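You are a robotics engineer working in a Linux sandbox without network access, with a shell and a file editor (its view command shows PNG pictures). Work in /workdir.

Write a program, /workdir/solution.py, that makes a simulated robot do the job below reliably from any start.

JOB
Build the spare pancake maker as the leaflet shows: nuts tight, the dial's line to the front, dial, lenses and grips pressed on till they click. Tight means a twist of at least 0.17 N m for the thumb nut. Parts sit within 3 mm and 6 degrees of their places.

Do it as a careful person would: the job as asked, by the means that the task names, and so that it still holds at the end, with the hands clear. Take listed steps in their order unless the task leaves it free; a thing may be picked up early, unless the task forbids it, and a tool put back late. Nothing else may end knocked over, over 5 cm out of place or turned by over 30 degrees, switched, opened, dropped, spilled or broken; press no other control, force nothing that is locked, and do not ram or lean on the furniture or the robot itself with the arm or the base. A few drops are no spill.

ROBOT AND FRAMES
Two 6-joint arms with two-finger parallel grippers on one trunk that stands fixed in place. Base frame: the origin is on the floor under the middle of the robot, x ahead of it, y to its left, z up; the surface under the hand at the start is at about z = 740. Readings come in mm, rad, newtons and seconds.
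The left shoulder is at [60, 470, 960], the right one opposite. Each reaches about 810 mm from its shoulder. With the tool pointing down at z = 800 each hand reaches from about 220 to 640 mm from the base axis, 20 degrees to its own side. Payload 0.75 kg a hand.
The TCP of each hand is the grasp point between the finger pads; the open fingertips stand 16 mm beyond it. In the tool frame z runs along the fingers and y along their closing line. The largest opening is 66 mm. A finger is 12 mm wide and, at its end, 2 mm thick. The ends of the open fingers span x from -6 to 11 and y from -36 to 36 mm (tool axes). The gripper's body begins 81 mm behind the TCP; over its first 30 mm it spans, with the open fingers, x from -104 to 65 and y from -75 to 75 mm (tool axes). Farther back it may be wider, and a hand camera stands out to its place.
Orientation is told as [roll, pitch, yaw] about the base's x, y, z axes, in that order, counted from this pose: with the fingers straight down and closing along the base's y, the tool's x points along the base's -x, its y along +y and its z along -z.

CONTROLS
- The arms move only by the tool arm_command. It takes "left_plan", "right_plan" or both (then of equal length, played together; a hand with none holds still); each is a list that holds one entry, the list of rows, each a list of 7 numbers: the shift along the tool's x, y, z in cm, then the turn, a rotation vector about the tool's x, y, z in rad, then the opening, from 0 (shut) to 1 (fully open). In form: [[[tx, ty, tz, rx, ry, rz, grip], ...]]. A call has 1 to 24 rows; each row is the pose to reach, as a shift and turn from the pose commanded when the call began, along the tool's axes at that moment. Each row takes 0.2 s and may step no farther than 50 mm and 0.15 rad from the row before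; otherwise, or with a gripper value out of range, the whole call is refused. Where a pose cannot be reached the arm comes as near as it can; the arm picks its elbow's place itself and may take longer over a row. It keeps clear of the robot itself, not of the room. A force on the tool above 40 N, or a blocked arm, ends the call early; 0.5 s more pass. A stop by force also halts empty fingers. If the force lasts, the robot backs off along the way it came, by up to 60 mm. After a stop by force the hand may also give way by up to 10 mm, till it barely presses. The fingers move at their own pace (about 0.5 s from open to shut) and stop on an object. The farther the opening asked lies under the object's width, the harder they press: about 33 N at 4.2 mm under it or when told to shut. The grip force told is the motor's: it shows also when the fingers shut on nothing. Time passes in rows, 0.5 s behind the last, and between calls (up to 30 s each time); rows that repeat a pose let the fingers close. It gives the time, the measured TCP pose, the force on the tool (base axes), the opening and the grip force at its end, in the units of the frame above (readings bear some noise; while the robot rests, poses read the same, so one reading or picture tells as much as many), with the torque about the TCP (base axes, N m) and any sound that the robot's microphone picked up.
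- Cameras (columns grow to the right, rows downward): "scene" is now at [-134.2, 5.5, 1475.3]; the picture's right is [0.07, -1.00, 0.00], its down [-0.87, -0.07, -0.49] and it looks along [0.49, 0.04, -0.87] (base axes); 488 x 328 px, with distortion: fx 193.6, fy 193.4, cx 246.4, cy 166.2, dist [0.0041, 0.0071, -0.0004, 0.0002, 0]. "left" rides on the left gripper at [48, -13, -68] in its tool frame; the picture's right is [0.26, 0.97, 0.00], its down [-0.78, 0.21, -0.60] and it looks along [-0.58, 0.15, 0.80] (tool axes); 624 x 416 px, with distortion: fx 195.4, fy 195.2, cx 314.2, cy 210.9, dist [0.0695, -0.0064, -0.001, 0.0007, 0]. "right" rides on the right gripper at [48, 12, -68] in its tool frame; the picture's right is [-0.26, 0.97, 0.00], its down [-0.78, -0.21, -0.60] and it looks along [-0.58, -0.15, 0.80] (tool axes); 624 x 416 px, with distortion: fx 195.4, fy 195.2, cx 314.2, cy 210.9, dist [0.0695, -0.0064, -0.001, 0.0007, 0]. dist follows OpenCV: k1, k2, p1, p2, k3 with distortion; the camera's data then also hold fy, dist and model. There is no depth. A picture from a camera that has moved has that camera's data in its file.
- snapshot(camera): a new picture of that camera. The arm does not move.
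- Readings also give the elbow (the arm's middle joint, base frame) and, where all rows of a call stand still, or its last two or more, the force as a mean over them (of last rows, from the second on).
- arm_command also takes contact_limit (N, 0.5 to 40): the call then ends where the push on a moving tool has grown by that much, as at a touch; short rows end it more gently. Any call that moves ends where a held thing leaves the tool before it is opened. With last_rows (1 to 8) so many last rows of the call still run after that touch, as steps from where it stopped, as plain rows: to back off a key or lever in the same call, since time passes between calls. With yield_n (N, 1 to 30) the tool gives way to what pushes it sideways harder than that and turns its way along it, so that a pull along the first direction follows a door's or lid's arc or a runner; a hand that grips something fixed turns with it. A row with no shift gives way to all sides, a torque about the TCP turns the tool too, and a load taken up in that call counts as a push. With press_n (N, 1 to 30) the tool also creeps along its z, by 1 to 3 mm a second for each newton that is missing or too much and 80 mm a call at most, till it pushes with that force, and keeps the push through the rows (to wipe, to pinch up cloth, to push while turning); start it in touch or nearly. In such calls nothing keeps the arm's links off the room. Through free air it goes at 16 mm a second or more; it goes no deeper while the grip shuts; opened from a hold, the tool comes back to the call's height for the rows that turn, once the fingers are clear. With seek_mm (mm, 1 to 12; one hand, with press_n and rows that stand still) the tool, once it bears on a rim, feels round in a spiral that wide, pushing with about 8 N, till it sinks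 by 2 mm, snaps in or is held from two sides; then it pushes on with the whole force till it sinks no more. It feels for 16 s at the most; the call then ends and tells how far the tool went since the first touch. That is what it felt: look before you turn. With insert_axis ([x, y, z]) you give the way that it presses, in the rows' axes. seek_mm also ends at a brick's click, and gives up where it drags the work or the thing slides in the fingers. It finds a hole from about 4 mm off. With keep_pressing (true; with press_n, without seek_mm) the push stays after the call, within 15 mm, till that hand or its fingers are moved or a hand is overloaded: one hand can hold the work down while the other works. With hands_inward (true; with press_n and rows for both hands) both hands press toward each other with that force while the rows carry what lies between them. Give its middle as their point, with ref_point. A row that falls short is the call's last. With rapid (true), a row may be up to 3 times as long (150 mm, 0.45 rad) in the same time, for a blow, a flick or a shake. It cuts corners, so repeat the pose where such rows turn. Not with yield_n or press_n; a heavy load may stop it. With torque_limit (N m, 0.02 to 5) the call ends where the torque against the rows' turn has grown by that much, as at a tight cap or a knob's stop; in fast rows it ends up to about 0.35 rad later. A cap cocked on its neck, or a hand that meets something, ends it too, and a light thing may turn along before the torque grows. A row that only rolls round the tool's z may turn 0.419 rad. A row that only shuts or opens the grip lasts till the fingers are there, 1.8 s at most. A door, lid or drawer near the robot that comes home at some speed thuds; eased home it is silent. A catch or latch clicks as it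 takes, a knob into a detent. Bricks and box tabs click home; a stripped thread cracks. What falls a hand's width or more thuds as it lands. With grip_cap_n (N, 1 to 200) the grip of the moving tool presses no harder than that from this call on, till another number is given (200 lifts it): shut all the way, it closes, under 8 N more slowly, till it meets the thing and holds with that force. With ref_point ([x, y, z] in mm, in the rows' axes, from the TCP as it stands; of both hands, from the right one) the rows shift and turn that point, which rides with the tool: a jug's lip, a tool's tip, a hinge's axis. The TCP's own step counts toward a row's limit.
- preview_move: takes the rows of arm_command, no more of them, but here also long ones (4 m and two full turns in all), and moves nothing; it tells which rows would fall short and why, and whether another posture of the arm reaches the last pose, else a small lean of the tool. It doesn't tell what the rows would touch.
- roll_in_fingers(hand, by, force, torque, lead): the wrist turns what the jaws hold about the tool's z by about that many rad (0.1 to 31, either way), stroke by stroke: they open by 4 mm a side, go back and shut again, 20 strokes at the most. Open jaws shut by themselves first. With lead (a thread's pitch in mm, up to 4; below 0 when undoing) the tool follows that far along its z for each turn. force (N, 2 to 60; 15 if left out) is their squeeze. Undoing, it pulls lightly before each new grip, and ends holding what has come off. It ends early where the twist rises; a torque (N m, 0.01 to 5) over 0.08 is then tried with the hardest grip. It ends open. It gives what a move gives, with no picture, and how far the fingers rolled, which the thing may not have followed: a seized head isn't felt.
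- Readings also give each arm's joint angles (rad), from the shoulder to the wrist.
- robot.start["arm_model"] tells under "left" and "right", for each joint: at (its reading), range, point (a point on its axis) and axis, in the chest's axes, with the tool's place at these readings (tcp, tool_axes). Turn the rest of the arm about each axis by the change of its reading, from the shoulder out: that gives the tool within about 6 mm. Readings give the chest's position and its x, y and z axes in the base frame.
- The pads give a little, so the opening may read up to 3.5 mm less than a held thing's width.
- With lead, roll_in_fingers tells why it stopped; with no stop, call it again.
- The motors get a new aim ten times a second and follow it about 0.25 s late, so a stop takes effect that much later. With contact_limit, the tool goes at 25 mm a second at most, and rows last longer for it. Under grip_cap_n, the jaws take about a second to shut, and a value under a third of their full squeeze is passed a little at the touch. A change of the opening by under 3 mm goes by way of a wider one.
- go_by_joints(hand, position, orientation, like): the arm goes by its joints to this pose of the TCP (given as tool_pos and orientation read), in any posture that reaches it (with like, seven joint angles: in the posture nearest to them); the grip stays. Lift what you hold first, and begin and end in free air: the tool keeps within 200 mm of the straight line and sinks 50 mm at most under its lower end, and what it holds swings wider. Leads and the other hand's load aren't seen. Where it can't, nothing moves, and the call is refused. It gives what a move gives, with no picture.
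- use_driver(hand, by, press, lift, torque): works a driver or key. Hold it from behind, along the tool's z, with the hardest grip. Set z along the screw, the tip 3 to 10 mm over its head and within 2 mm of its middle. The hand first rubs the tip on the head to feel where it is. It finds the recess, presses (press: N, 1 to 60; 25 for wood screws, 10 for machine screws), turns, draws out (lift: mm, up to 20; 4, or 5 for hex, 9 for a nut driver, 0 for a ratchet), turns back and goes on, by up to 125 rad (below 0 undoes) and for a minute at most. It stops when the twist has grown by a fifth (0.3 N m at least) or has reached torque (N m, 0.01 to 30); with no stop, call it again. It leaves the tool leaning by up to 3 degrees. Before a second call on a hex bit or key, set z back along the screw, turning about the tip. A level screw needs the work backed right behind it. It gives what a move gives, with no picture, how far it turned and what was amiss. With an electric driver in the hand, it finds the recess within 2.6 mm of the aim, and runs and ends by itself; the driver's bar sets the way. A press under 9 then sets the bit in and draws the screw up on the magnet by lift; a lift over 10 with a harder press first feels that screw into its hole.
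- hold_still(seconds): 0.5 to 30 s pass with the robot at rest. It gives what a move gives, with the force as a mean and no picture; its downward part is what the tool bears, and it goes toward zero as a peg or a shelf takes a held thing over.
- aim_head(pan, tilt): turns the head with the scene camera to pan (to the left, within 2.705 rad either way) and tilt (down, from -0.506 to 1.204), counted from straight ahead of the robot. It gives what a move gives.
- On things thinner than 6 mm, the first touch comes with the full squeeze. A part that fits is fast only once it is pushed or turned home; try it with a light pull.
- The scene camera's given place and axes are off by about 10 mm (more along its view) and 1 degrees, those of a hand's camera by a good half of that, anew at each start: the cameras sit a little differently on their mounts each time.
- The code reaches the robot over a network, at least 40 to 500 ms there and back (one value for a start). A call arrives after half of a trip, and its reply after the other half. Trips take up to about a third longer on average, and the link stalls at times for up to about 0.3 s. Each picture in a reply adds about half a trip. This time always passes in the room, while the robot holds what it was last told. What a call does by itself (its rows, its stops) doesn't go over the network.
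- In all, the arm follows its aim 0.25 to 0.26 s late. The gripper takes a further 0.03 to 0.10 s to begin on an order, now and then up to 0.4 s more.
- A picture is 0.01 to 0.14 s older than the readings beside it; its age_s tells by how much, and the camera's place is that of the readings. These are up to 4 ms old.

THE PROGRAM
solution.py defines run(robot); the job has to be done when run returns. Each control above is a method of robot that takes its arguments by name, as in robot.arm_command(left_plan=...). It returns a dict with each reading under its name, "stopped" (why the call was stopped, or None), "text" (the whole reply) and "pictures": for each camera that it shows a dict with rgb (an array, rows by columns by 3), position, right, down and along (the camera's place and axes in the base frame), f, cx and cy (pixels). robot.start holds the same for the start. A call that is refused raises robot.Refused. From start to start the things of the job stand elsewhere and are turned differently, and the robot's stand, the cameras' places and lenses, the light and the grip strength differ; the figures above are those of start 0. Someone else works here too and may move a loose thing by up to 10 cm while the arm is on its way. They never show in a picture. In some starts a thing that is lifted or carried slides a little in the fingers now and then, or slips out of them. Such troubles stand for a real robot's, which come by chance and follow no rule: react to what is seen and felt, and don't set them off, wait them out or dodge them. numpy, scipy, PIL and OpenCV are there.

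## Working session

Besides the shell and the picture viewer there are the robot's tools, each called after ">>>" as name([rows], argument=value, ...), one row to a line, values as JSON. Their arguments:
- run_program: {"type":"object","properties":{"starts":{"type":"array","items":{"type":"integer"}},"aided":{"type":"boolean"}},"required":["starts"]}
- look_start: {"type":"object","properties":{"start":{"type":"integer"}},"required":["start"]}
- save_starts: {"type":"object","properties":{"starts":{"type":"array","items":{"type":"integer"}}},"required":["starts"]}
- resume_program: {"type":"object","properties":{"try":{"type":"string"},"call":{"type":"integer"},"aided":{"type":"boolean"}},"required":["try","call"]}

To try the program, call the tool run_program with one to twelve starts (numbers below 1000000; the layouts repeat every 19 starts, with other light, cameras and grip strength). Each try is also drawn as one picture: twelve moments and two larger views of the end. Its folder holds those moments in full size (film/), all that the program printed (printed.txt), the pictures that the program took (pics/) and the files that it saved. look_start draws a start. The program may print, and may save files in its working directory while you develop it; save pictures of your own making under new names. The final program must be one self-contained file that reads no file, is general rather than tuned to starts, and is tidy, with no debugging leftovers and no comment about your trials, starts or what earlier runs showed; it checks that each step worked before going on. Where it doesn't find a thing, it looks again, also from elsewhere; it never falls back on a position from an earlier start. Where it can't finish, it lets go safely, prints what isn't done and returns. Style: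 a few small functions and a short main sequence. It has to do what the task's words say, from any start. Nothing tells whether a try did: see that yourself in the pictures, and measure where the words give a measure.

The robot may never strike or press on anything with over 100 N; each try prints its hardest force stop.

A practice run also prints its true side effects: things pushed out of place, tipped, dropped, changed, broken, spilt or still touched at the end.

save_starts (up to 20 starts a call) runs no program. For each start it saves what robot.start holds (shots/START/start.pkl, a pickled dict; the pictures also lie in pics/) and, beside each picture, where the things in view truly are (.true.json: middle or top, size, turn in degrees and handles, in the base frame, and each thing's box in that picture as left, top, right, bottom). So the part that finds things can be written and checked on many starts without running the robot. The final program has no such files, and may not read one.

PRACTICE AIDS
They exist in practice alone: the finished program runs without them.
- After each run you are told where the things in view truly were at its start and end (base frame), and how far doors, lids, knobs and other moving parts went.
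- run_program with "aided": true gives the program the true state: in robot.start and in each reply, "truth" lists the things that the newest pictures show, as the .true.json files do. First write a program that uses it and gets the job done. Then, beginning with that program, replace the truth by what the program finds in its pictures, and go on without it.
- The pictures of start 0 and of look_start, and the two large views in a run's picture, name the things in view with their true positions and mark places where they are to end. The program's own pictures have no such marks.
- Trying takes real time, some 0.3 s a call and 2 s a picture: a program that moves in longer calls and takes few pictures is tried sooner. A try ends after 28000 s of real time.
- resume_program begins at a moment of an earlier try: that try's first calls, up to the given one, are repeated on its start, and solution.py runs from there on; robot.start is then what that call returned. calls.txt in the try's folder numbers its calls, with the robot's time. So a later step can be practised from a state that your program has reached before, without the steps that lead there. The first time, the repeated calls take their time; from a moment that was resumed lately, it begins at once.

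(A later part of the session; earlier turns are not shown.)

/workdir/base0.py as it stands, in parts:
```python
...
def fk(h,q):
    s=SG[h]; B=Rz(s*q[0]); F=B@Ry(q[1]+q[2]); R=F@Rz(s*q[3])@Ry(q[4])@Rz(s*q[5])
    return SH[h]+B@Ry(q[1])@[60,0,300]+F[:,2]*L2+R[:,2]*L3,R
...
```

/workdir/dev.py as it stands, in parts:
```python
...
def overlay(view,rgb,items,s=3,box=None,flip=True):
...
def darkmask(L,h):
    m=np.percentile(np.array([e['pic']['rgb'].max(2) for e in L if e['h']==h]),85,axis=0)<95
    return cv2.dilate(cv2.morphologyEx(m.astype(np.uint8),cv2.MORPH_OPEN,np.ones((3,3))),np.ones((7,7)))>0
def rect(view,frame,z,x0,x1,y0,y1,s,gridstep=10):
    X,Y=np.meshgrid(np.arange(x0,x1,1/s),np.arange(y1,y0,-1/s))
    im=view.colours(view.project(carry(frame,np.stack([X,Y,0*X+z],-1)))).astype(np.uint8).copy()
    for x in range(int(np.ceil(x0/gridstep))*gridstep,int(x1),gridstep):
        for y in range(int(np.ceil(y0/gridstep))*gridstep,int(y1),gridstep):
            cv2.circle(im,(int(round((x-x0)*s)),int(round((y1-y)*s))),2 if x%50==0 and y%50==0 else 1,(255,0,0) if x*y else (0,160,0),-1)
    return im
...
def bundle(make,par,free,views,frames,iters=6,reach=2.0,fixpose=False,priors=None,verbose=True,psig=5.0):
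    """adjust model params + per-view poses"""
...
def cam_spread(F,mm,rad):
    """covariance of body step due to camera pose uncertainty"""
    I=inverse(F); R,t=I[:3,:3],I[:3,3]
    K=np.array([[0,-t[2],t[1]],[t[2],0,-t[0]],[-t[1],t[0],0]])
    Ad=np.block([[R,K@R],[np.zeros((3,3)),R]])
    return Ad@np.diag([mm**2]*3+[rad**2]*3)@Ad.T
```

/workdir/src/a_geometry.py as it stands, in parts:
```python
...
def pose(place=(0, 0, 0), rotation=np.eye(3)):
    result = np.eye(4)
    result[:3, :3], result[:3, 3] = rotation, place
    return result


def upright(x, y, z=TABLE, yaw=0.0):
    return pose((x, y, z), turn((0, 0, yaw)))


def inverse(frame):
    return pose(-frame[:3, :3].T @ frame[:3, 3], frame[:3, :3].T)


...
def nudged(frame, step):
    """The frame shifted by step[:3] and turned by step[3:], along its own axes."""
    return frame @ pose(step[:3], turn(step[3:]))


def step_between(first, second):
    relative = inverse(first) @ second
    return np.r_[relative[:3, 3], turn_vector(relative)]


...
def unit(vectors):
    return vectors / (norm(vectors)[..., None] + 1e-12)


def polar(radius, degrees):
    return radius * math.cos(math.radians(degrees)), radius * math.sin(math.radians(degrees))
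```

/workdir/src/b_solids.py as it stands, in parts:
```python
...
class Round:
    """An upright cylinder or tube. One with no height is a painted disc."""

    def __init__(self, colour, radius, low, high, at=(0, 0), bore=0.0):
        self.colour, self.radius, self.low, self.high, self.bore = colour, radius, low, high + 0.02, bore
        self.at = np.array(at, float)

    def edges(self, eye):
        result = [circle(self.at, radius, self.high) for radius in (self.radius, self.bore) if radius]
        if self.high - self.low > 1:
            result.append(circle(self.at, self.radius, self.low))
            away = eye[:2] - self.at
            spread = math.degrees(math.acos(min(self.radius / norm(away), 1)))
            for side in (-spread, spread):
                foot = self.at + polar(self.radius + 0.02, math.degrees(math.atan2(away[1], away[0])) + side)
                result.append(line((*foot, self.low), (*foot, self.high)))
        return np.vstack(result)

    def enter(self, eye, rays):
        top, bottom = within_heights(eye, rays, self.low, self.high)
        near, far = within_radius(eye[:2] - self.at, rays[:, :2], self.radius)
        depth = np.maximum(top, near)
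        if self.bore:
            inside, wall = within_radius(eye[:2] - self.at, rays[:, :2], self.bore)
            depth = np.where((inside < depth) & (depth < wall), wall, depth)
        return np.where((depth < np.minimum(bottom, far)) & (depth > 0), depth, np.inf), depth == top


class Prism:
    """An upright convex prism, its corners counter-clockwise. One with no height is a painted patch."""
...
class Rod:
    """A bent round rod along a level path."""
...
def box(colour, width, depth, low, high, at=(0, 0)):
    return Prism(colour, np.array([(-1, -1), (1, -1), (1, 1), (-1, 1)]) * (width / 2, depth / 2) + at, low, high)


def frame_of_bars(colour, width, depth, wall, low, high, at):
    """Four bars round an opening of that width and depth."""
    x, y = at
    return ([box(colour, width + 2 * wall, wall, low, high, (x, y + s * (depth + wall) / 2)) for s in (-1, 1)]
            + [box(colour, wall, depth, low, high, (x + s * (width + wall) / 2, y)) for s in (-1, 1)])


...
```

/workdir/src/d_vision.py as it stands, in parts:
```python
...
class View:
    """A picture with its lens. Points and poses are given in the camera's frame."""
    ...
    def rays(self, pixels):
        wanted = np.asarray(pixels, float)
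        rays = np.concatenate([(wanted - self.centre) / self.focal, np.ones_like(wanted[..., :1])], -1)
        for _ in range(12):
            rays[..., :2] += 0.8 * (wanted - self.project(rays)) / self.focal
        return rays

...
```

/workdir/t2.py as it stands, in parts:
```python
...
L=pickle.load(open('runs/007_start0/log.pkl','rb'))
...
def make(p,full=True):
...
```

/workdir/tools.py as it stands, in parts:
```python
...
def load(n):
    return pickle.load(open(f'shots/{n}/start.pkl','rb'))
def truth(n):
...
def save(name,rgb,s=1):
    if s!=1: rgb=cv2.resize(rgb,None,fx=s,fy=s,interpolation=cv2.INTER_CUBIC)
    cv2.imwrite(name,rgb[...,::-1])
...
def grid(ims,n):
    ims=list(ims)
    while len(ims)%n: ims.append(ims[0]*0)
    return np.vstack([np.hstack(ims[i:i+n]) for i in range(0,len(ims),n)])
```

View /workdir/v/a.png

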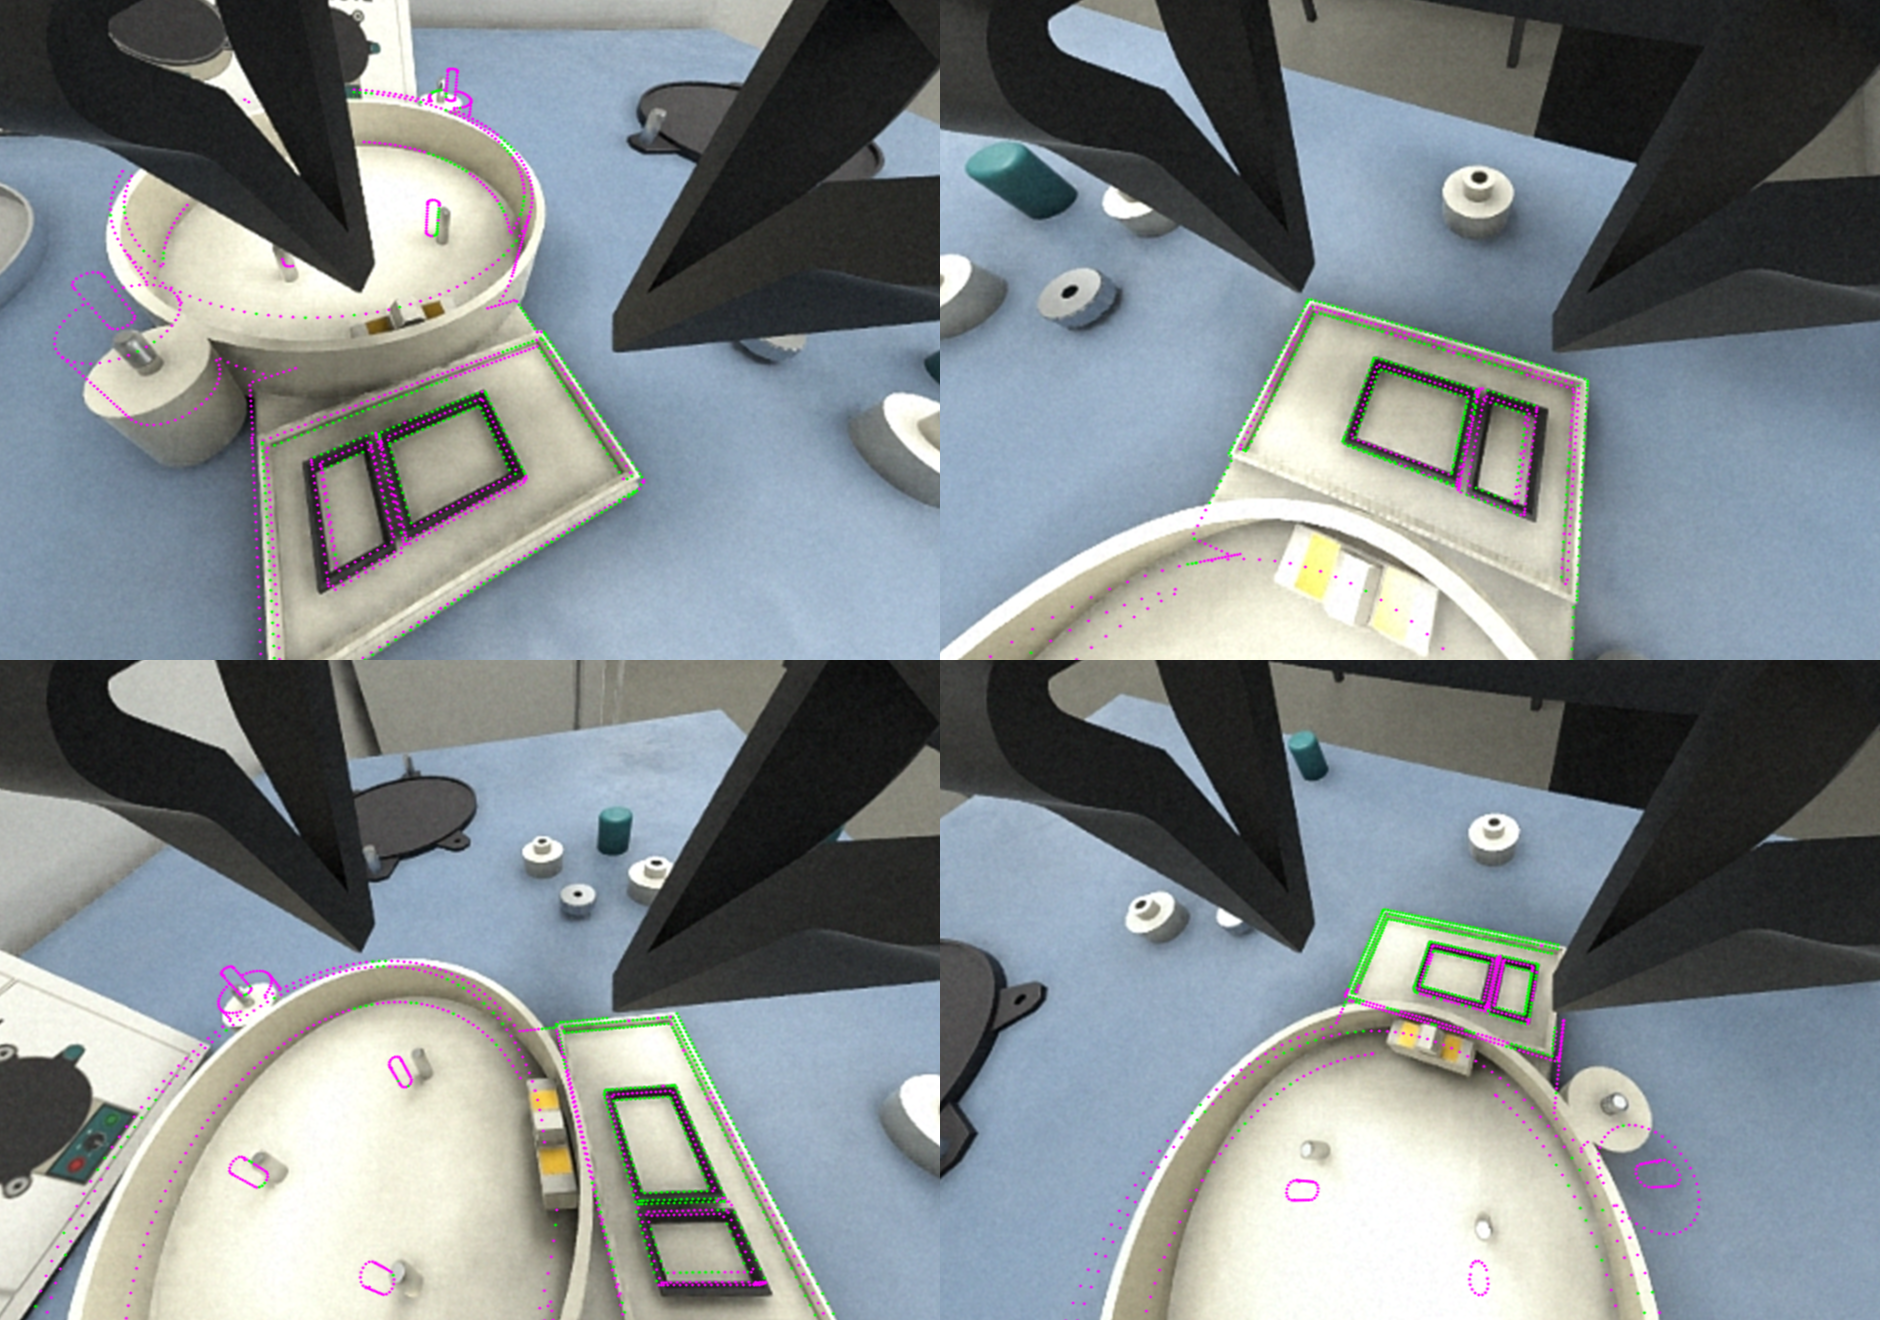

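```bash
cd /workdir; export OMP_NUM_THREADS=1 OPENBLAS_NUM_THREADS=1; cat > t3.py <<'E'
from t2 import *
par.update(R=95,Ri=91.5,H=40,py=-128,ty=-128,uy=-128,ux=-32,bx=74,by=79,p1x=37,p1y=-28,p3y=46)
H=upright(508,-20,740,np.radians(-80))@upright(0,32,0)
idx=list(range(28,42)); V=[View(L[i]['pic'],hid) for i in idx]; Fs=[]
for v in V:
    F=inverse(v.told)@H; f=fit(v,make(par,False),F,cam_spread(F,5,0.04),tries=8); Fs.append(f.frame)
par,Fs=bundle(lambda p:make(p,False),par,'Ri H cw cd cwall cz py tw td fwall fz tx ty uw ud ux uy'.split(),V,Fs,iters=10,reach=4)
Fs=[]
for v in V:
    F=inverse(v.told)@H; f=fit(v,make(par,False),F,cam_spread(F,5,0.04),tries=8); Fs.append(f.frame)
    print(round(f.quality,2),step_between(v.told,H@inverse(f.frame))*[1,1,1,57,57,57])
par,Fs=bundle(make,par,[k for k in par if k!='R'],V,Fs,iters=12,reach=5)
pickle.dump((par,Fs),open('hb.pkl','wb'))
save('v/a.png',grid([overlay(V[k],L[idx[k]]['pic']['rgb'],[(make(par),Fs[k])],2,(470,330,312,170)) for k in(1,10)],2))
E
time python3 t3.py
```

```text
Ri=90.83(0.03) H=40.43(0.17) cw=106.66(0.16) cd=54.67(0.12) cwall=3.28(0.04) cz=13.49(0.10) py=-125.93(0.08) tw=35.29(0.09) td=25.58(0.08) fwall=2.69(0.04) fz=13.26(0.12) tx=-0.19(0.05) ty=-125.72(0.08) uw=15.53(0.07) ud=27.39(0.10) ux=-33.95(0.06) uy=-125.63(0.09)
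q [0.56 0.44 0.66 0.68 0.75 0.63 0.96 0.65 0.78 0.76 0.53 0.75 0.71 0.65]
0.7 [  5.14  -3.45 -10.88  -2.13  -0.98   0.4 ]
0.61 [ 1.86 -0.02 -7.56 -1.11  1.07  2.11]
0.68 [ 4.67  4.77 -6.51  1.29  0.98  2.14]
0.71 [ 9.77  5.16 -8.77  2.34 -0.77  0.66]
0.76 [ 9.13  5.77 -5.83  2.25 -1.11  0.67]
0.64 [ 3.13  4.83 -5.7   1.58  0.37  2.26]
0.96 [-0.23 -1.58 -7.06 -0.54  1.33  2.27]
0.67 [ 8.13 -5.12 -8.11 -2.12 -0.9   0.71]
0.79 [ 6.5  -4.58 -8.4  -2.22 -0.98  0.5 ]
0.77 [ 2.08 -1.76 -6.3  -0.69  1.27  2.24]
0.7 [ 3.45  3.68 -6.22  1.8   1.17  1.74]
0.75 [ 6.46  4.09 -7.2   2.35 -0.33  0.28]
0.7 [ 8.5   5.24 -7.06  2.28 -0.68  0.47]
0.67 [10.38  3.38 -8.14  1.74 -1.59  0.04]
Ri=90.79(0.03) H=37.65(0.77) cw=107.07(0.12) cd=54.87(0.09) cwall=3.43(0.04) pz=4.97(0.77) cz=10.13(0.77) py=-126.23(0.06) lip=1.84(0.07) bw=115.26(0.19) tw=35.56(0.07) td=25.65(0.06) fwall=2.80(0.03) fz=9.97(0.77) tx=-0.11(0.04) ty=-126.05(0.06) uw=15.54(0.06) ud=27.66(0.08) ux=-34.21(0.05) uy=-126.05(0.06) floor=5.56(0.77) br=14.47(0.03) bz=37.69(0.77) bx=76.46(0.06) by=76.31(0.06) sr=2.94(0.04) sz=51.10(0.79) p1x=37.36(0.08) p1y=-26.91(0.11) p3y=44.96(0.11) pr=3.38(0.04) pinz=25.71(0.79)
q [0.76 0.72 0.69 0.73 0.75 0.72 0.75 0.76 0.78 0.75 0.75 0.75 0.72 0.67]
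real	0m46.456s
user	0m46.300s
sys	0m0.284s
```

View /workdir/v/a.png

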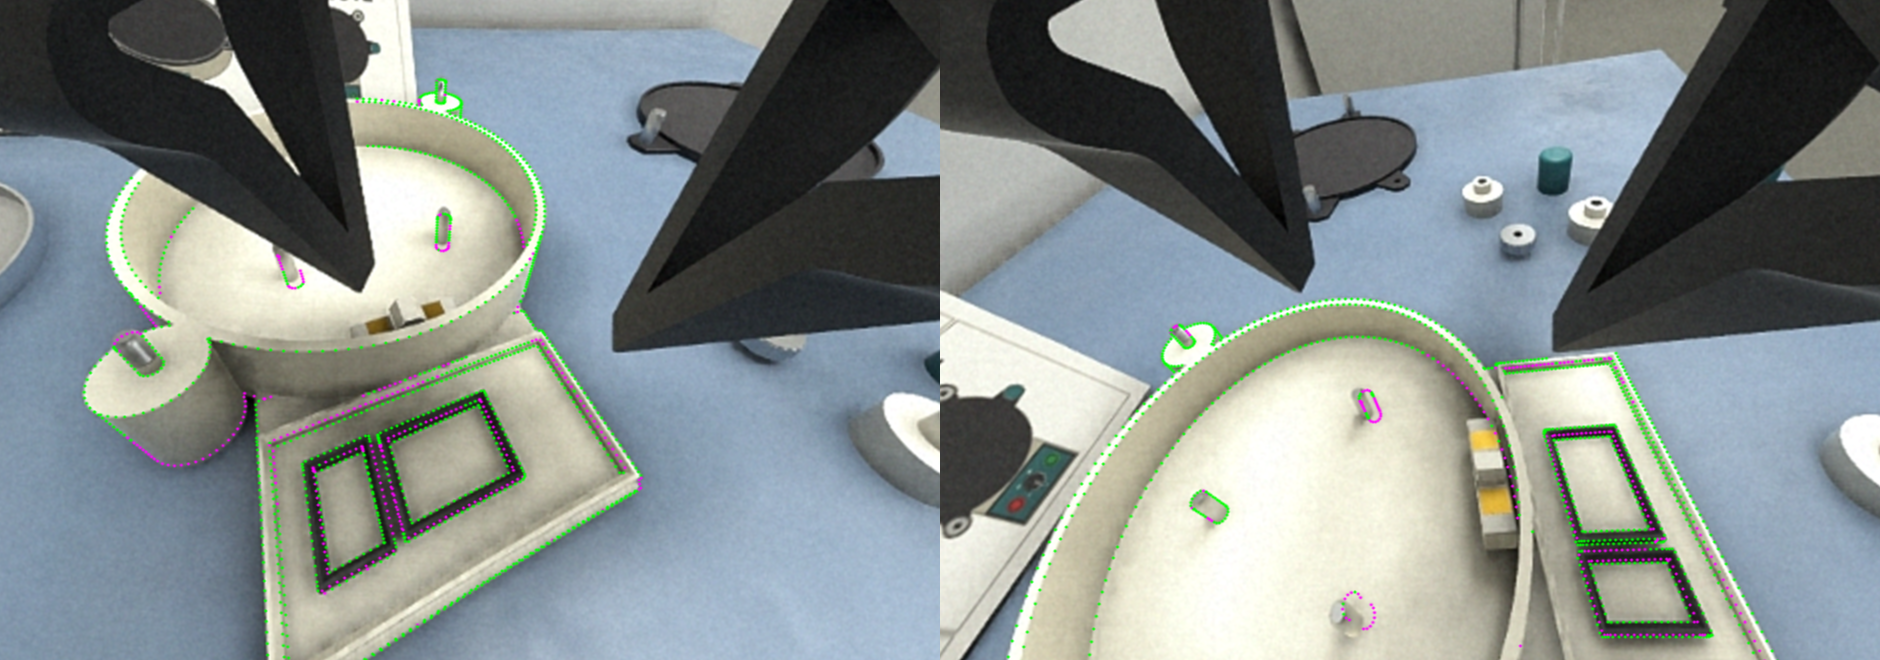

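```bash
cd /workdir; export OMP_NUM_THREADS=1 OPENBLAS_NUM_THREADS=1; cat > t4.py <<'E'
from t2 import *
par,Fs=pickle.load(open('hb.pkl','rb'))
idx=list(range(28,42)); V=[View(L[i]['pic'],hid) for i in idx]
def tri(obs):
    A=np.zeros((3,3));b=np.zeros(3)
    for k,u in obs:
        I=inverse(Fs[k]); d=unit(I[:3,:3]@V[k].rays(np.array(u,float))); M=np.eye(3)-np.outer(d,d); A+=M; b+=M@I[:3,3]
    return np.linalg.solve(A,b)
ims=[]
for k in (10,11,12,13): ims.append(rect(V[k],Fs[k],25.7,-50,50,-45,55,4))
for k in (10,11,12,13): ims.append(rect(V[k],Fs[k],24,-50,50,-110,-60,4))
for k in (10,11,12,13): ims.append(rect(V[k],Fs[k],32,-50,50,-110,-60,4))
save('v/a.png',np.vstack([np.hstack(ims[i:i+4]) for i in(0,4,8)]))
# others rectified with told pose corrected roughly
T={t['name']:t for t in truth(0)}
ims=[]
for i,nm,z in((5,'heat shield',2),(6,'heat shield',2),(9,'heating element',24),(11,'heating element',24),(12,'control cover',28),(15,'control cover',28)):
    v=View(L[i]['pic']); t=T[nm]; ims.append(rect(v,inverse(v.told)@upright(*t['centre'][:2],740,np.radians(t['yaw'])),z,-90,90,-90,90,2.5))
L6=pickle.load(open('runs/006_start0/log.pkl','rb'))
for i in(49,50):
    v=View(L6[i]['pic']); t=T['hot plate']; ims.append(rect(v,inverse(v.told)@upright(*t['centre'][:2],740,np.radians(t['yaw'])),5,-150,150,-150,150,1.5))
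save('v/b.png',grid(ims,4))
E
python3 t4.py
```

```text
(no output)
```

View /workdir/v/a.png

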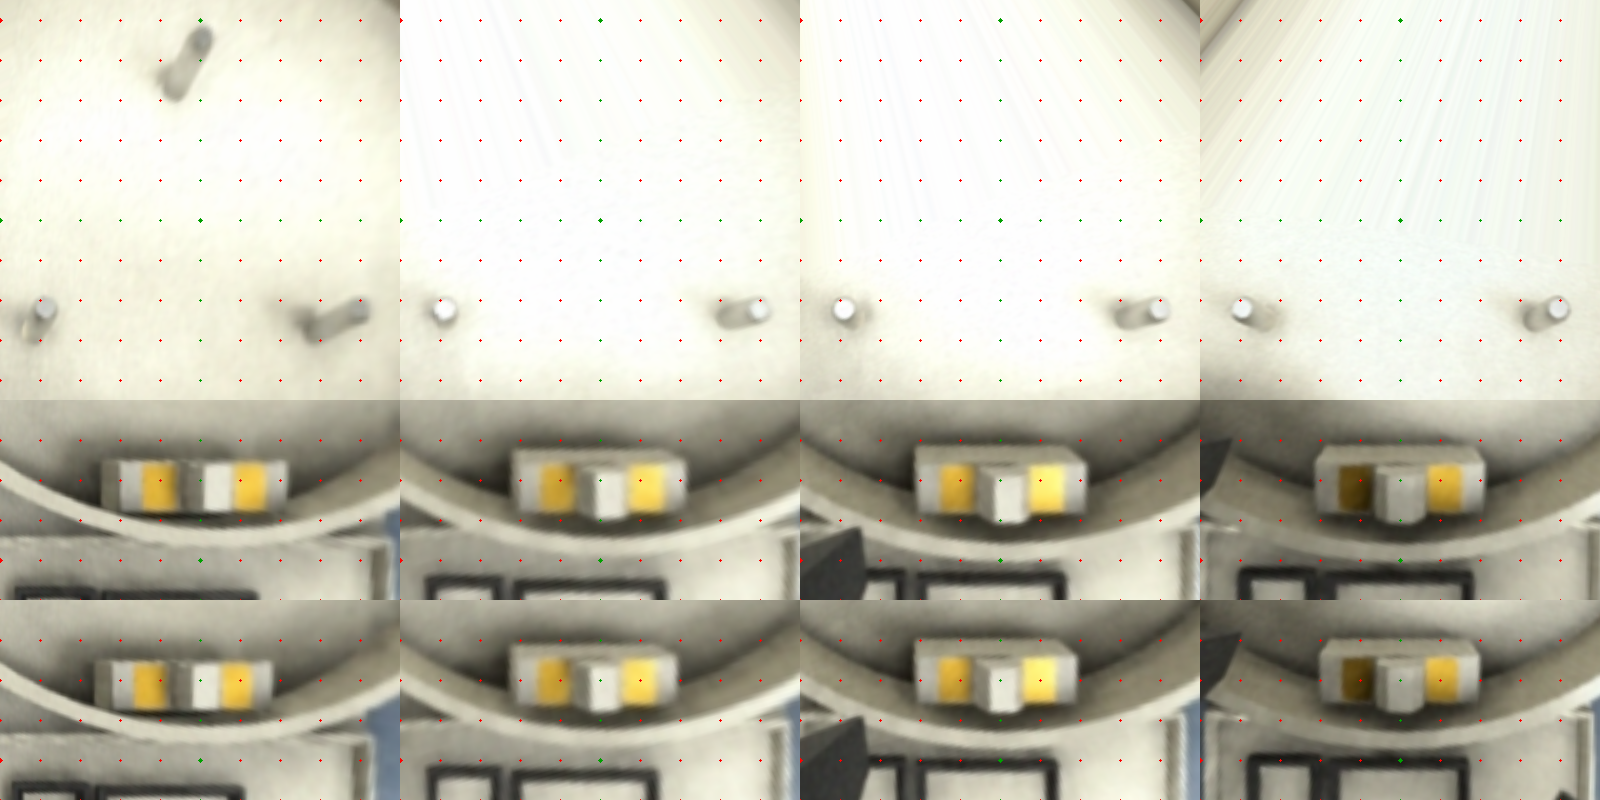

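View /workdir/v/b.png

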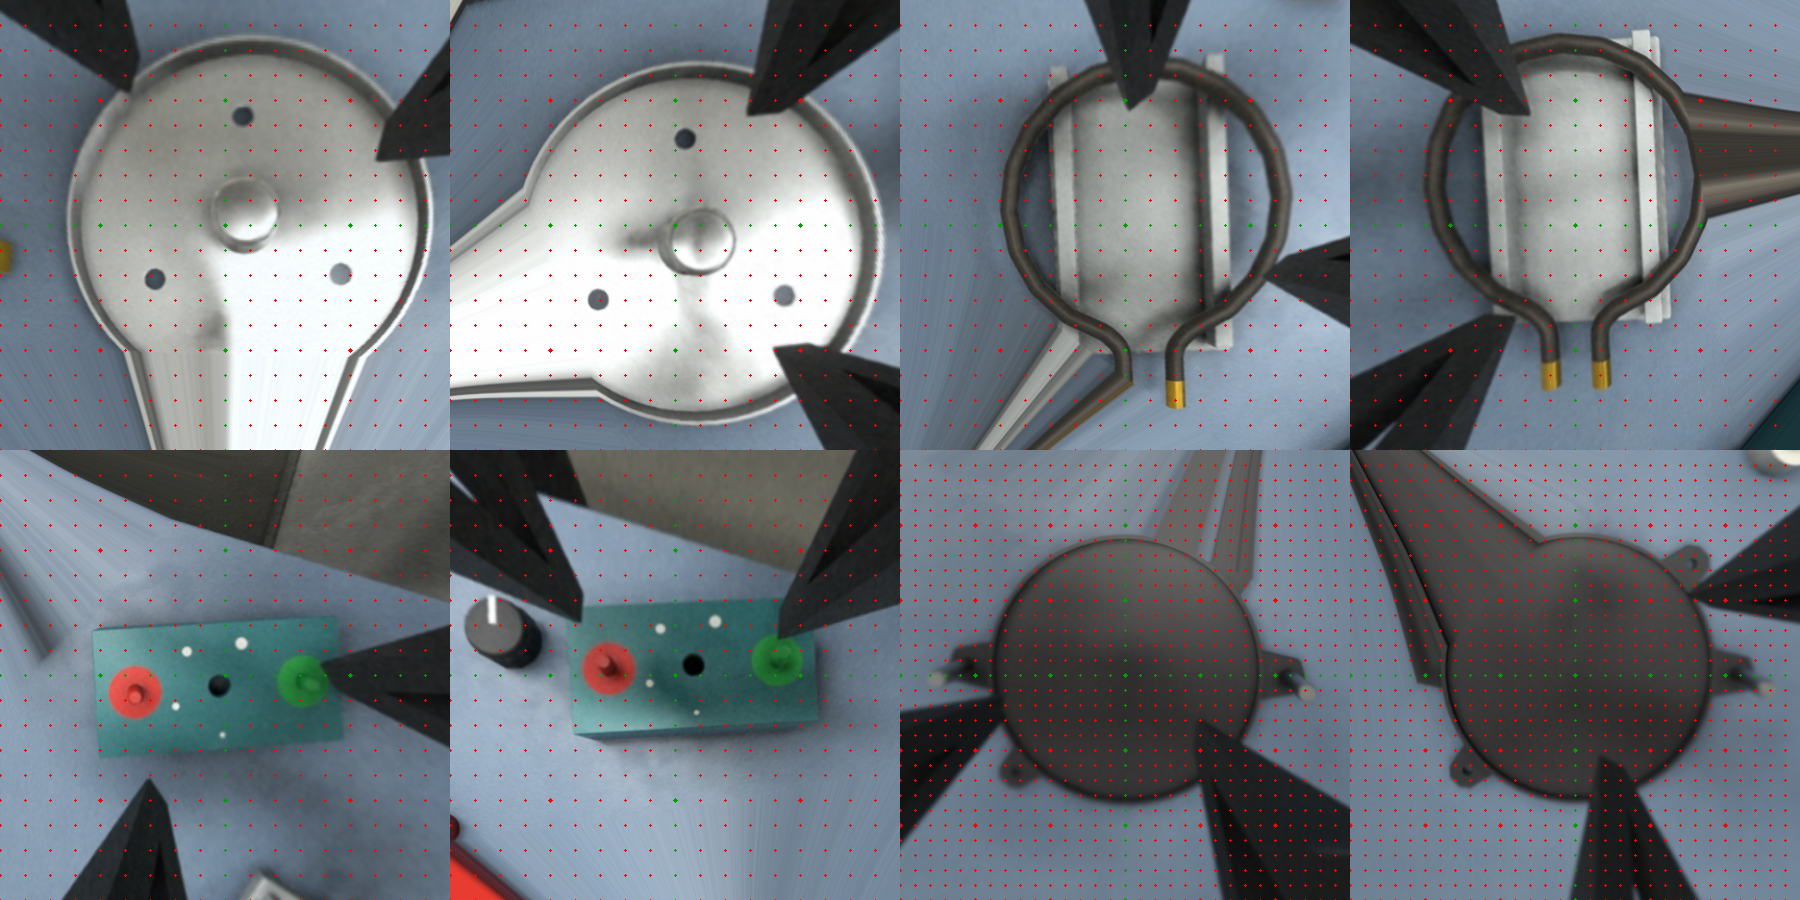

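```bash
cd /workdir; export OMP_NUM_THREADS=1 OPENBLAS_NUM_THREADS=1; cat > t5.py <<'E'
from t2 import *
import base0
par,Fs=pickle.load(open('hb.pkl','rb'))
idx=list(range(28,42)); V=[View(L[i]['pic'],hid) for i in idx]
def make2(p):
    S=make(p)
    S[0].low=p['z0']
    for s in S:
        if s.low==0: s.low=p['z0']
    S+=[box(CREAM,p['kw'],p['kd'],p['floor'],p['kz'],(0,p['ky'])),box(CREAM,p['dw'],p['kd'],p['kz'],p['dz'],(0,p['ky']))]
    S+=[box(YELLOW,p['gw'],p['kd'],p['kz'],p['kz'],(s*p['gx'],p['ky'])) for s in(-1,1)]
    return S
par.update(p1x=39,p1y=-22.5,p3y=45,pr=3,z0=0,kw=42,kd=12,kz=25,ky=-82,dw=8,dz=34,gw=8,gx=11,sz=52)
par,Fs=bundle(make2,par,[k for k in par if k not in('R','H')],V,Fs,iters=6,reach=3)
pickle.dump((par,Fs),open('hb2.pkl','wb'))
dz=58-par['sz']
def res(x,show=False):
    out=[]
    H=upright(508+x[12],-20+x[13],740,np.radians(-80)+x[14])@upright(0,32,x[15]+dz)
    for i,v,F in zip(idx,V,Fs):
        r=L[i]['read']; q=np.delete(r['left_joint angles'],2)
        T0=pose(*base0.fk('left',q)); T1=pose(*base0.fk('left',q+x[:6]))
        C=nudged(T1@inverse(T0)@v.told,x[6:12])
        e=step_between(C,H@inverse(F))*[1,1,1,57.3,57.3,57.3]
        if show: print(e,q)
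        out+=list(e*[1,1,1,3,3,3])
    return np.r_[out,x[:6]/0.03,x[6:9]/4,x[9:12]/0.008,x[12:14]/0.3,x[14]/0.005,x[15]/1]
s=least_squares(res,np.zeros(16)); res(s.x,True); print(np.degrees(s.x[:6]),s.x[6:9],np.degrees(s.x[9:12]),s.x[12:])
pickle.dump(s.x,open('cal0.pkl','wb'))
E
python3 t5.py
```

```text
Ri=90.80(0.03) cw=106.75(0.12) cd=54.70(0.10) cwall=3.59(0.04) pz=5.30(0.14) cz=10.08(0.15) py=-126.20(0.06) lip=1.73(0.08) bw=115.00(0.20) tw=35.38(0.07) td=25.49(0.07) fwall=2.89(0.03) fz=10.08(0.13) tx=-0.08(0.04) ty=-126.03(0.06) uw=15.42(0.07) ud=27.49(0.08) ux=-34.11(0.04) uy=-126.04(0.06) floor=5.57(0.07) br=14.47(0.03) bz=37.70(0.09) bx=76.43(0.06) by=76.33(0.06) sr=2.95(0.04) sz=51.71(0.22) p1x=38.97(0.05) p1y=-22.47(0.06) p3y=44.98(0.11) pr=3.42(0.03) pinz=25.77(0.18) z0=1.09(1.23) kw=41.06(0.16) kd=11.95(0.09) kz=26.21(0.20) ky=-81.54(0.06) dw=6.71(0.20) dz=36.41(0.31) gw=7.91(5.00) gx=11.18(5.00)
q [0.8  0.76 0.75 0.78 0.76 0.73 0.87 0.77 0.81 0.85 0.78 0.75 0.74 0.71]
[-0.6   1.03 -1.56  0.04  0.04  0.07] [0.94 1.07 0.57 0.   1.41 1.83]
[-0.14  0.82 -0.14  0.05 -0.05  0.01] [0.94 1.1  0.52 0.   1.33 0.46]
[ 0.11  0.34 -0.91 -0.01 -0.11  0.02] [ 0.98  1.09  0.57 -0.    1.3  -0.71]
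[ 0.35  0.43 -1.35 -0.16 -0.13 -0.03] [ 0.99  1.07  0.6   0.    1.39 -1.9 ]
[ 0.06  0.81  0.7   0.08 -0.1  -0.05] [ 0.84  1.08  0.52 -0.    1.2  -2.05]
[-0.64  0.03  0.13  0.04 -0.09  0.05] [ 0.84  1.12  0.47  0.    1.11 -0.87]
[-0.2  -0.96 -0.53  0.12  0.07  0.09] [0.81 1.1  0.56 0.   0.99 0.29]
[-0.37 -1.01  0.8  -0.09  0.1   0.05] [0.79 1.17 0.35 0.01 1.28 1.67]
[-0.94  0.2   0.55 -0.01  0.15  0.08] [0.83 1.   0.53 0.   1.37 1.73]
[ 0.   -1.31  1.65  0.06  0.19  0.04] [0.85 1.02 0.49 0.01 1.29 0.36]
[ 0.72 -0.11  1.09  0.12  0.06 -0.14] [ 0.89  1.1   0.36  0.    1.41 -0.8 ]
[ 1.   -0.79 -0.39  0.01  0.02 -0.12] [ 0.89  1.06  0.41  0.    1.49 -2.  ]
[ 0.95  0.31 -0.15 -0.05 -0.04 -0.05] [ 0.9   1.13  0.44  0.    1.37 -2.  ]
[ 0.07  0.16 -0.28 -0.14 -0.04 -0.01] [ 0.9   1.11  0.54  0.    1.32 -2.5 ]
[ 0.84  1.45 -3.83 -2.41  2.82 -0.03] [ 5.79 -0.65 -6.59] [0.12 0.14 0.03] [-0.29  0.36 -0.   -1.  ]
```

```bash
cd /workdir; export OMP_NUM_THREADS=1 OPENBLAS_NUM_THREADS=1
python3 - <<'E'
s=open('/workdir/src/b_solids.py').read()
s=s.replace('''    """An upright cylinder or tube. One with no height is a painted disc."""

    def __init__(self, colour, radius, low, high, at=(0, 0), bore=0.0):
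        self.colour, self.radius, self.low, self.high, self.bore = colour, radius, low, high + 0.02, bore
        self.at = np.array(at, float)
''','''    """An upright cylinder or tube. One with no height is a painted disc; a smooth one shows only its outline."""

    def __init__(self, colour, radius, low, high, at=(0, 0), bore=0.0, smooth=False):
        self.colour, self.radius, self.low, self.high, self.bore = colour, radius, low, high + 0.02, bore
        self.at, self.smooth = np.array(at, float), smooth
''').replace("& (depth > 0), depth, np.inf), depth == top\n\n\nclass Prism","& (depth > 0), depth, np.inf), (depth == top) | self.smooth\n\n\nclass Prism")
s=s.replace('''def frame_of_bars''','''def cap(colour, radius, height, bevel):
    """A cylinder with a rounded upper edge."""
    return [Round(colour, radius - bevel * inward, 0, height - bevel * down, smooth=True)
            for inward, down in ((0, 0.8), (0.3, 0.28), (0.8, 0))]


def frame_of_bars''')
open('/workdir/src/b_solids.py','w').write(s)
E
cat > t6.py <<'E'
from dev import *
import base0
L=pickle.load(open('runs/007_start0/log.pkl','rb')); hid=darkmask(L,'left'); x=pickle.load(open('cal0.pkl','rb'))
L6=pickle.load(open('runs/006_start0/log.pkl','rb')); hidr=darkmask(L6,'right')
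def cam(e,v):
    if e['h']=='right': return v.told
    q=np.delete(e['read']['left_joint angles'],2); return nudged(pose(*base0.fk('left',q+x[:6]))@inverse(pose(*base0.fk('left',q)))@v.told,x[6:12])
WHITE=(225,225,215); HOLE=(25,25,25)
def ear(col,ang,r0,w0,r1,w1,r2,w2,z0,z1):
    P=np.array([(r0,-w0),(r1,-w1),(r2,-w2),(r2,w2),(r1,w1),(r0,w0)],float); a=np.radians(ang)
    return Prism(col,P@np.array([[np.cos(a),np.sin(a)],[-np.sin(a),np.cos(a)]]),z0,z1)
def elpath(p):
    half=[(p['lx'],p['ly']),(p['lx'],p['y1']),(p['x2'],p['y2'])]+[polar(p['R'],a) for a in np.linspace(p['a0'],90,12)]
    return half+[(-a,b) for a,b in half[-2::-1]]
M={
'fuse':('heat fuse',(0,0),lambda p:[box(YELLOW,p['w'],p['d'],0,p['h'])]+[box((150,150,150),p['pw'],p['pd'],p['h'],p['h'],(0,s*p['py'])) for s in(-1,1)],dict(w=14,d=26,h=16,pw=9,pd=4.5,py=8),['d']),
'thermo':('thermostat',(0,-3.5),lambda p:[box(BROWN,p['w'],p['d'],0,p['h']),box(WHITE,p['sw'],p['sd'],p['h'],p['h'],(0,p['sy'])),Round(METAL,p['r'],p['h'],p['H'])]+[box(YELLOW,p['tw'],19-12,p['tz']-1,p['tz'],(s*p['tx'],p['ty'])) for s in(-1,1)],dict(w=34,d=24,h=22,sw=31,sd=5,sy=-8.5,r=3,H=40,tw=6,tz=12,tx=9,ty=15.5),['w']),
'cover':('control cover',(0,0),lambda p:[box(TEAL,p['w'],p['d'],0,p['h']),Round(HOLE,p['hr'],p['h'],p['h'])]+[q for s,c in((-1,RED),(1,GREEN)) for q in(Round(c,p['dr'],p['h'],p['h'],(s*p['px'],0)),Round(c,p['pr'],p['h'],p['H'],(s*p['px'],0)))]+[Round(WHITE,p[f'r{k}'],p['h'],p['h'],polar(p['dd'],p[f'a{k}'])) for k in range(4)],dict(w=106,d=54,h=28,hr=4.5,dr=11,px=36,pr=3,H=36,dd=20,r0=1.2,a0=270,r1=1.6,a1=200,r2=2,a2=130,r3=2.4,a3=60),['w']),
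'dial':('heat dial',(0,0),lambda p:[Round(BLACK,p['r'],0,p['h']),box(WHITE,p['lw'],p['ll'],p['h'],p['h'],(0,p['ly']))],dict(r=13.5,h=16,lw=3,ll=11,ly=-7.5),['h']),
'red':('red lens',(0,0),lambda p:cap(RED,p['r'],p['h'],p['b']),dict(r=8,h=16,b=3),['r']),
'nut':('thumb nut',(0,0),lambda p:[Round(METAL,p['r'],p['l'],p['h']),Round(HOLE,p['hr'],p['h'],p['h'])],dict(r=11.6,h=14.5,l=3,hr=3),['h']),
'insul':('insulator',(0,0),lambda p:[Round(WHITE,p['r'],0,p['h']),Round(WHITE,p['nr'],p['h'],p['H']),Round(HOLE,p['hr'],p['H'],p['H'])],dict(r=17,h=18,nr=7,H=27,hr=3.7),['r']),
'shield':('heat shield',(0,0),lambda p:[Round(METAL,p['R'],0,p['h'],bore=p['Ri']),Round(METAL,p['Ri'],0,p['f']),Round(METAL,p['kr'],p['f'],p['H'])]+[Round((70,80,100),p['hr'],p['f'],p['f'],polar(p['hR'],a)) for a in(90,210,330)],dict(R=72,Ri=70.5,h=10,f=2,kr=11,H=25,hr=4.2,hR=45),['hR']),
'element':('heating element',(0,12.5),lambda p:[Rod(DARK,p['r'],elpath(p),24)]+[Rod(YELLOW,p['r'],[(s*p['lx'],p['ly']),(s*p['lx'],-87)],24) for s in(-1,1)],dict(R=58,r=4,lx=11,ly=-75,y1=-63,x2=15,y2=-56.5,a0=-66),['R']),
'plate':('hot plate',(0,0),lambda p:[Round(DARK,p['R'],0,p['h'],bore=p['Ri']),Round(DARK,p['Ri'],0,p['f'])]+[ear(DARK,a,90,p['w0'],p['r1'],p['w1'],p['r2'],p['w2'],0,p['ez']) for a in(0,180)]+[ear(DARK,a,90,p['v0'],p['s1'],p['v1'],p['s2'],p['v2'],0,p['ez']) for a in(45,225)]+[Round(METAL,p['pr'],p['ez'],p['H'],(s*p['px'],0)) for s in(-1,1)]+[Round((60,75,100),p['hr'],p['ez'],p['ez'],polar(108,a)) for a in(45,225)],dict(R=95,Ri=91,h=10,f=6,w0=19,r1=120,w1=12,r2=126,w2=5,v0=15,s1=115,v1=10,s2=121,v2=4,ez=5,pr=5,H=31,px=113,hr=4),['R']),
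}
T={}
for t in truth(0): T[t['name']]=t
T['insulator']=dict(centre=[309,-55],yaw=0); T['thumb nut']=dict(centre=[322,124],yaw=0)
ims=[]
for tag,(nm,off,make,par,fixed) in M.items():
    if len(sys.argv)>1 and tag not in sys.argv: continue
    E=[e for e in L if e['tag']==tag] if tag!='plate' else L6[48:61]
    t=T[nm]; W=upright(*t['centre'][:2],740,np.radians(t['yaw']))@upright(*off,0)
    V=[View(e['pic'],hid if e['h']=='left' else hidr) for e in E]; Fs=[];pri=[]
    for e,v in zip(E,V):
        F=inverse(cam(e,v))@W; S=cam_spread(F,*((2,0.006) if tag!='plate' else (6,0.04))); f=fit(v,make(par),F,S,tries=6); Fs.append(f.frame); pri.append((F,S))
    print(tag)
    par,Fs=bundle(make,par,[k for k in par if k not in fixed],V,Fs,iters=8,reach=3,priors=pri)
    print([np.round(step_between(p[0],F)[:3],1).tolist() for p,F in zip(pri,Fs)])
    w=300 if tag in('shield','element','plate') else 200 if tag=='cover' else 100
    for k in(0,len(V)-1) if tag!='plate' else (4,9): ims.append(overlay(V[k],E[k]['pic']['rgb'],[(make(par),Fs[k])],300/w,(w,w)))
save('v/a.png',grid(ims,5))
E
python3 t6.py
```

```text
fuse
w=13.82(0.14) h=14.42(0.65) pw=9.00(5.00) pd=4.50(5.00) py=8.00(5.00)
q [0.69 0.76 0.62 0.82]
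[[5.8, 0.1, -1.6], [6.8, 0.5, 1.0], [6.4, 1.2, 1.6], [6.7, 2.3, 1.1]]
thermo
d=23.20(0.20) h=20.16(0.71) sw=31.00(5.00) sd=5.09(5.00) sy=-8.32(5.00) r=3.07(0.08) H=38.20(0.84) tw=6.27(0.18) tz=13.31(0.74) tx=9.12(0.10) ty=15.81(0.15)
q [0.64 0.67 0.64 0.77]
[[-2.4, 9.0, -0.5], [-2.0, 9.9, -2.2], [-3.1, 9.3, -0.4], [-3.7, 8.7, -0.5]]
cover
d=53.38(0.41) h=27.34(1.06) hr=4.50(5.00) dr=11.00(5.00) px=36.03(0.33) pr=3.33(0.17) H=35.05(1.35) dd=20.00(5.00) r0=1.20(5.00) a0=270.00(5.00) r1=1.60(5.00) a1=200.00(5.00) r2=2.00(5.00) a2=130.00(5.00) r3=2.40(5.00) a3=60.00(5.00)
q [0.09 0.15 0.24 0.24]
[[-2.3, -5.2, 1.4], [-6.0, -2.8, 4.9], [0.5, -8.3, -3.6], [-1.1, -7.4, -3.5]]
dial
r=13.63(0.25) lw=3.00(5.00) ll=10.95(5.00) ly=-7.39(5.00)
q [0.17 0.57]
[[-5.9, -1.7, 0.8], [8.2, 6.6, 3.2]]
red
h=13.14(0.69) b=0.14(0.18)
q [0.91 0.89]
[[10.0, -1.2, -0.9], [9.3, -2.7, -0.5]]
nut
r=11.90(0.17) l=9.22(1.07) hr=3.00(5.00)
q [0.75 0.85]
[[6.9, -5.9, -0.3], [6.3, -6.0, 1.3]]
insul
h=16.78(1.16) nr=7.76(0.28) H=26.99(1.55) hr=3.70(5.00)
q [0.69 0.73]
[[0.9, -0.3, -0.2], [0.0, 0.9, -0.0]]
shield
R=70.98(1.53) Ri=70.98(1.53) h=13.17(3.02) f=2.00(5.00) kr=11.00(5.00) H=25.00(5.00) hr=4.20(5.00)
q [0.9  0.86 0.98 0.96]
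[[0.6, 4.1, 1.4], [-0.4, 2.4, -0.5], [0.1, 3.1, -0.5], [0.6, 4.4, -0.5]]
element
r=3.88(0.03) lx=11.08(0.07) ly=-74.99(5.00) y1=-62.51(0.60) x2=18.11(0.78) y2=-54.78(0.57) a0=-66.45(0.99)
q [0.49 0.3  0.28 0.31]
[[-2.3, 9.3, -2.6], [-3.9, 5.3, 2.3], [-3.2, 7.6, 0.0], [-4.3, 4.2, 2.1]]
plate
Ri=92.05(0.05) h=8.35(0.21) f=4.43(0.22) w0=18.51(0.12) r1=121.92(0.15) w1=11.81(0.10) r2=125.66(0.14) w2=1.27(0.55) v0=16.67(0.15) s1=116.20(0.26) v1=10.94(0.13) s2=121.09(0.13) v2=4.87(0.30) ez=4.21(0.22) pr=5.68(0.05) H=29.50(0.27) px=113.38(0.08) hr=4.00(5.00)
q [0.67 0.68 0.73 0.76 0.79 0.59 0.68 0.7  0.62 0.67 0.69 0.68 0.66]
[[-2.9, 4.1, -10.6], [-0.9, -0.0, -9.9], [2.6, 1.3, -10.1], [2.7, 5.7, -10.2], [-1.8, -1.1, -6.1], [0.2, -6.9, -6.3], [6.0, -4.8, -8.0], [-4.3, 6.4, -10.8], [-2.1, 0.3, -9.4], [3.3, 2.9, -8.3], [-7.3, 6.4, -12.4], [-5.5, 0.7, -12.4], [0.2, 3.1, -10.8]]
```

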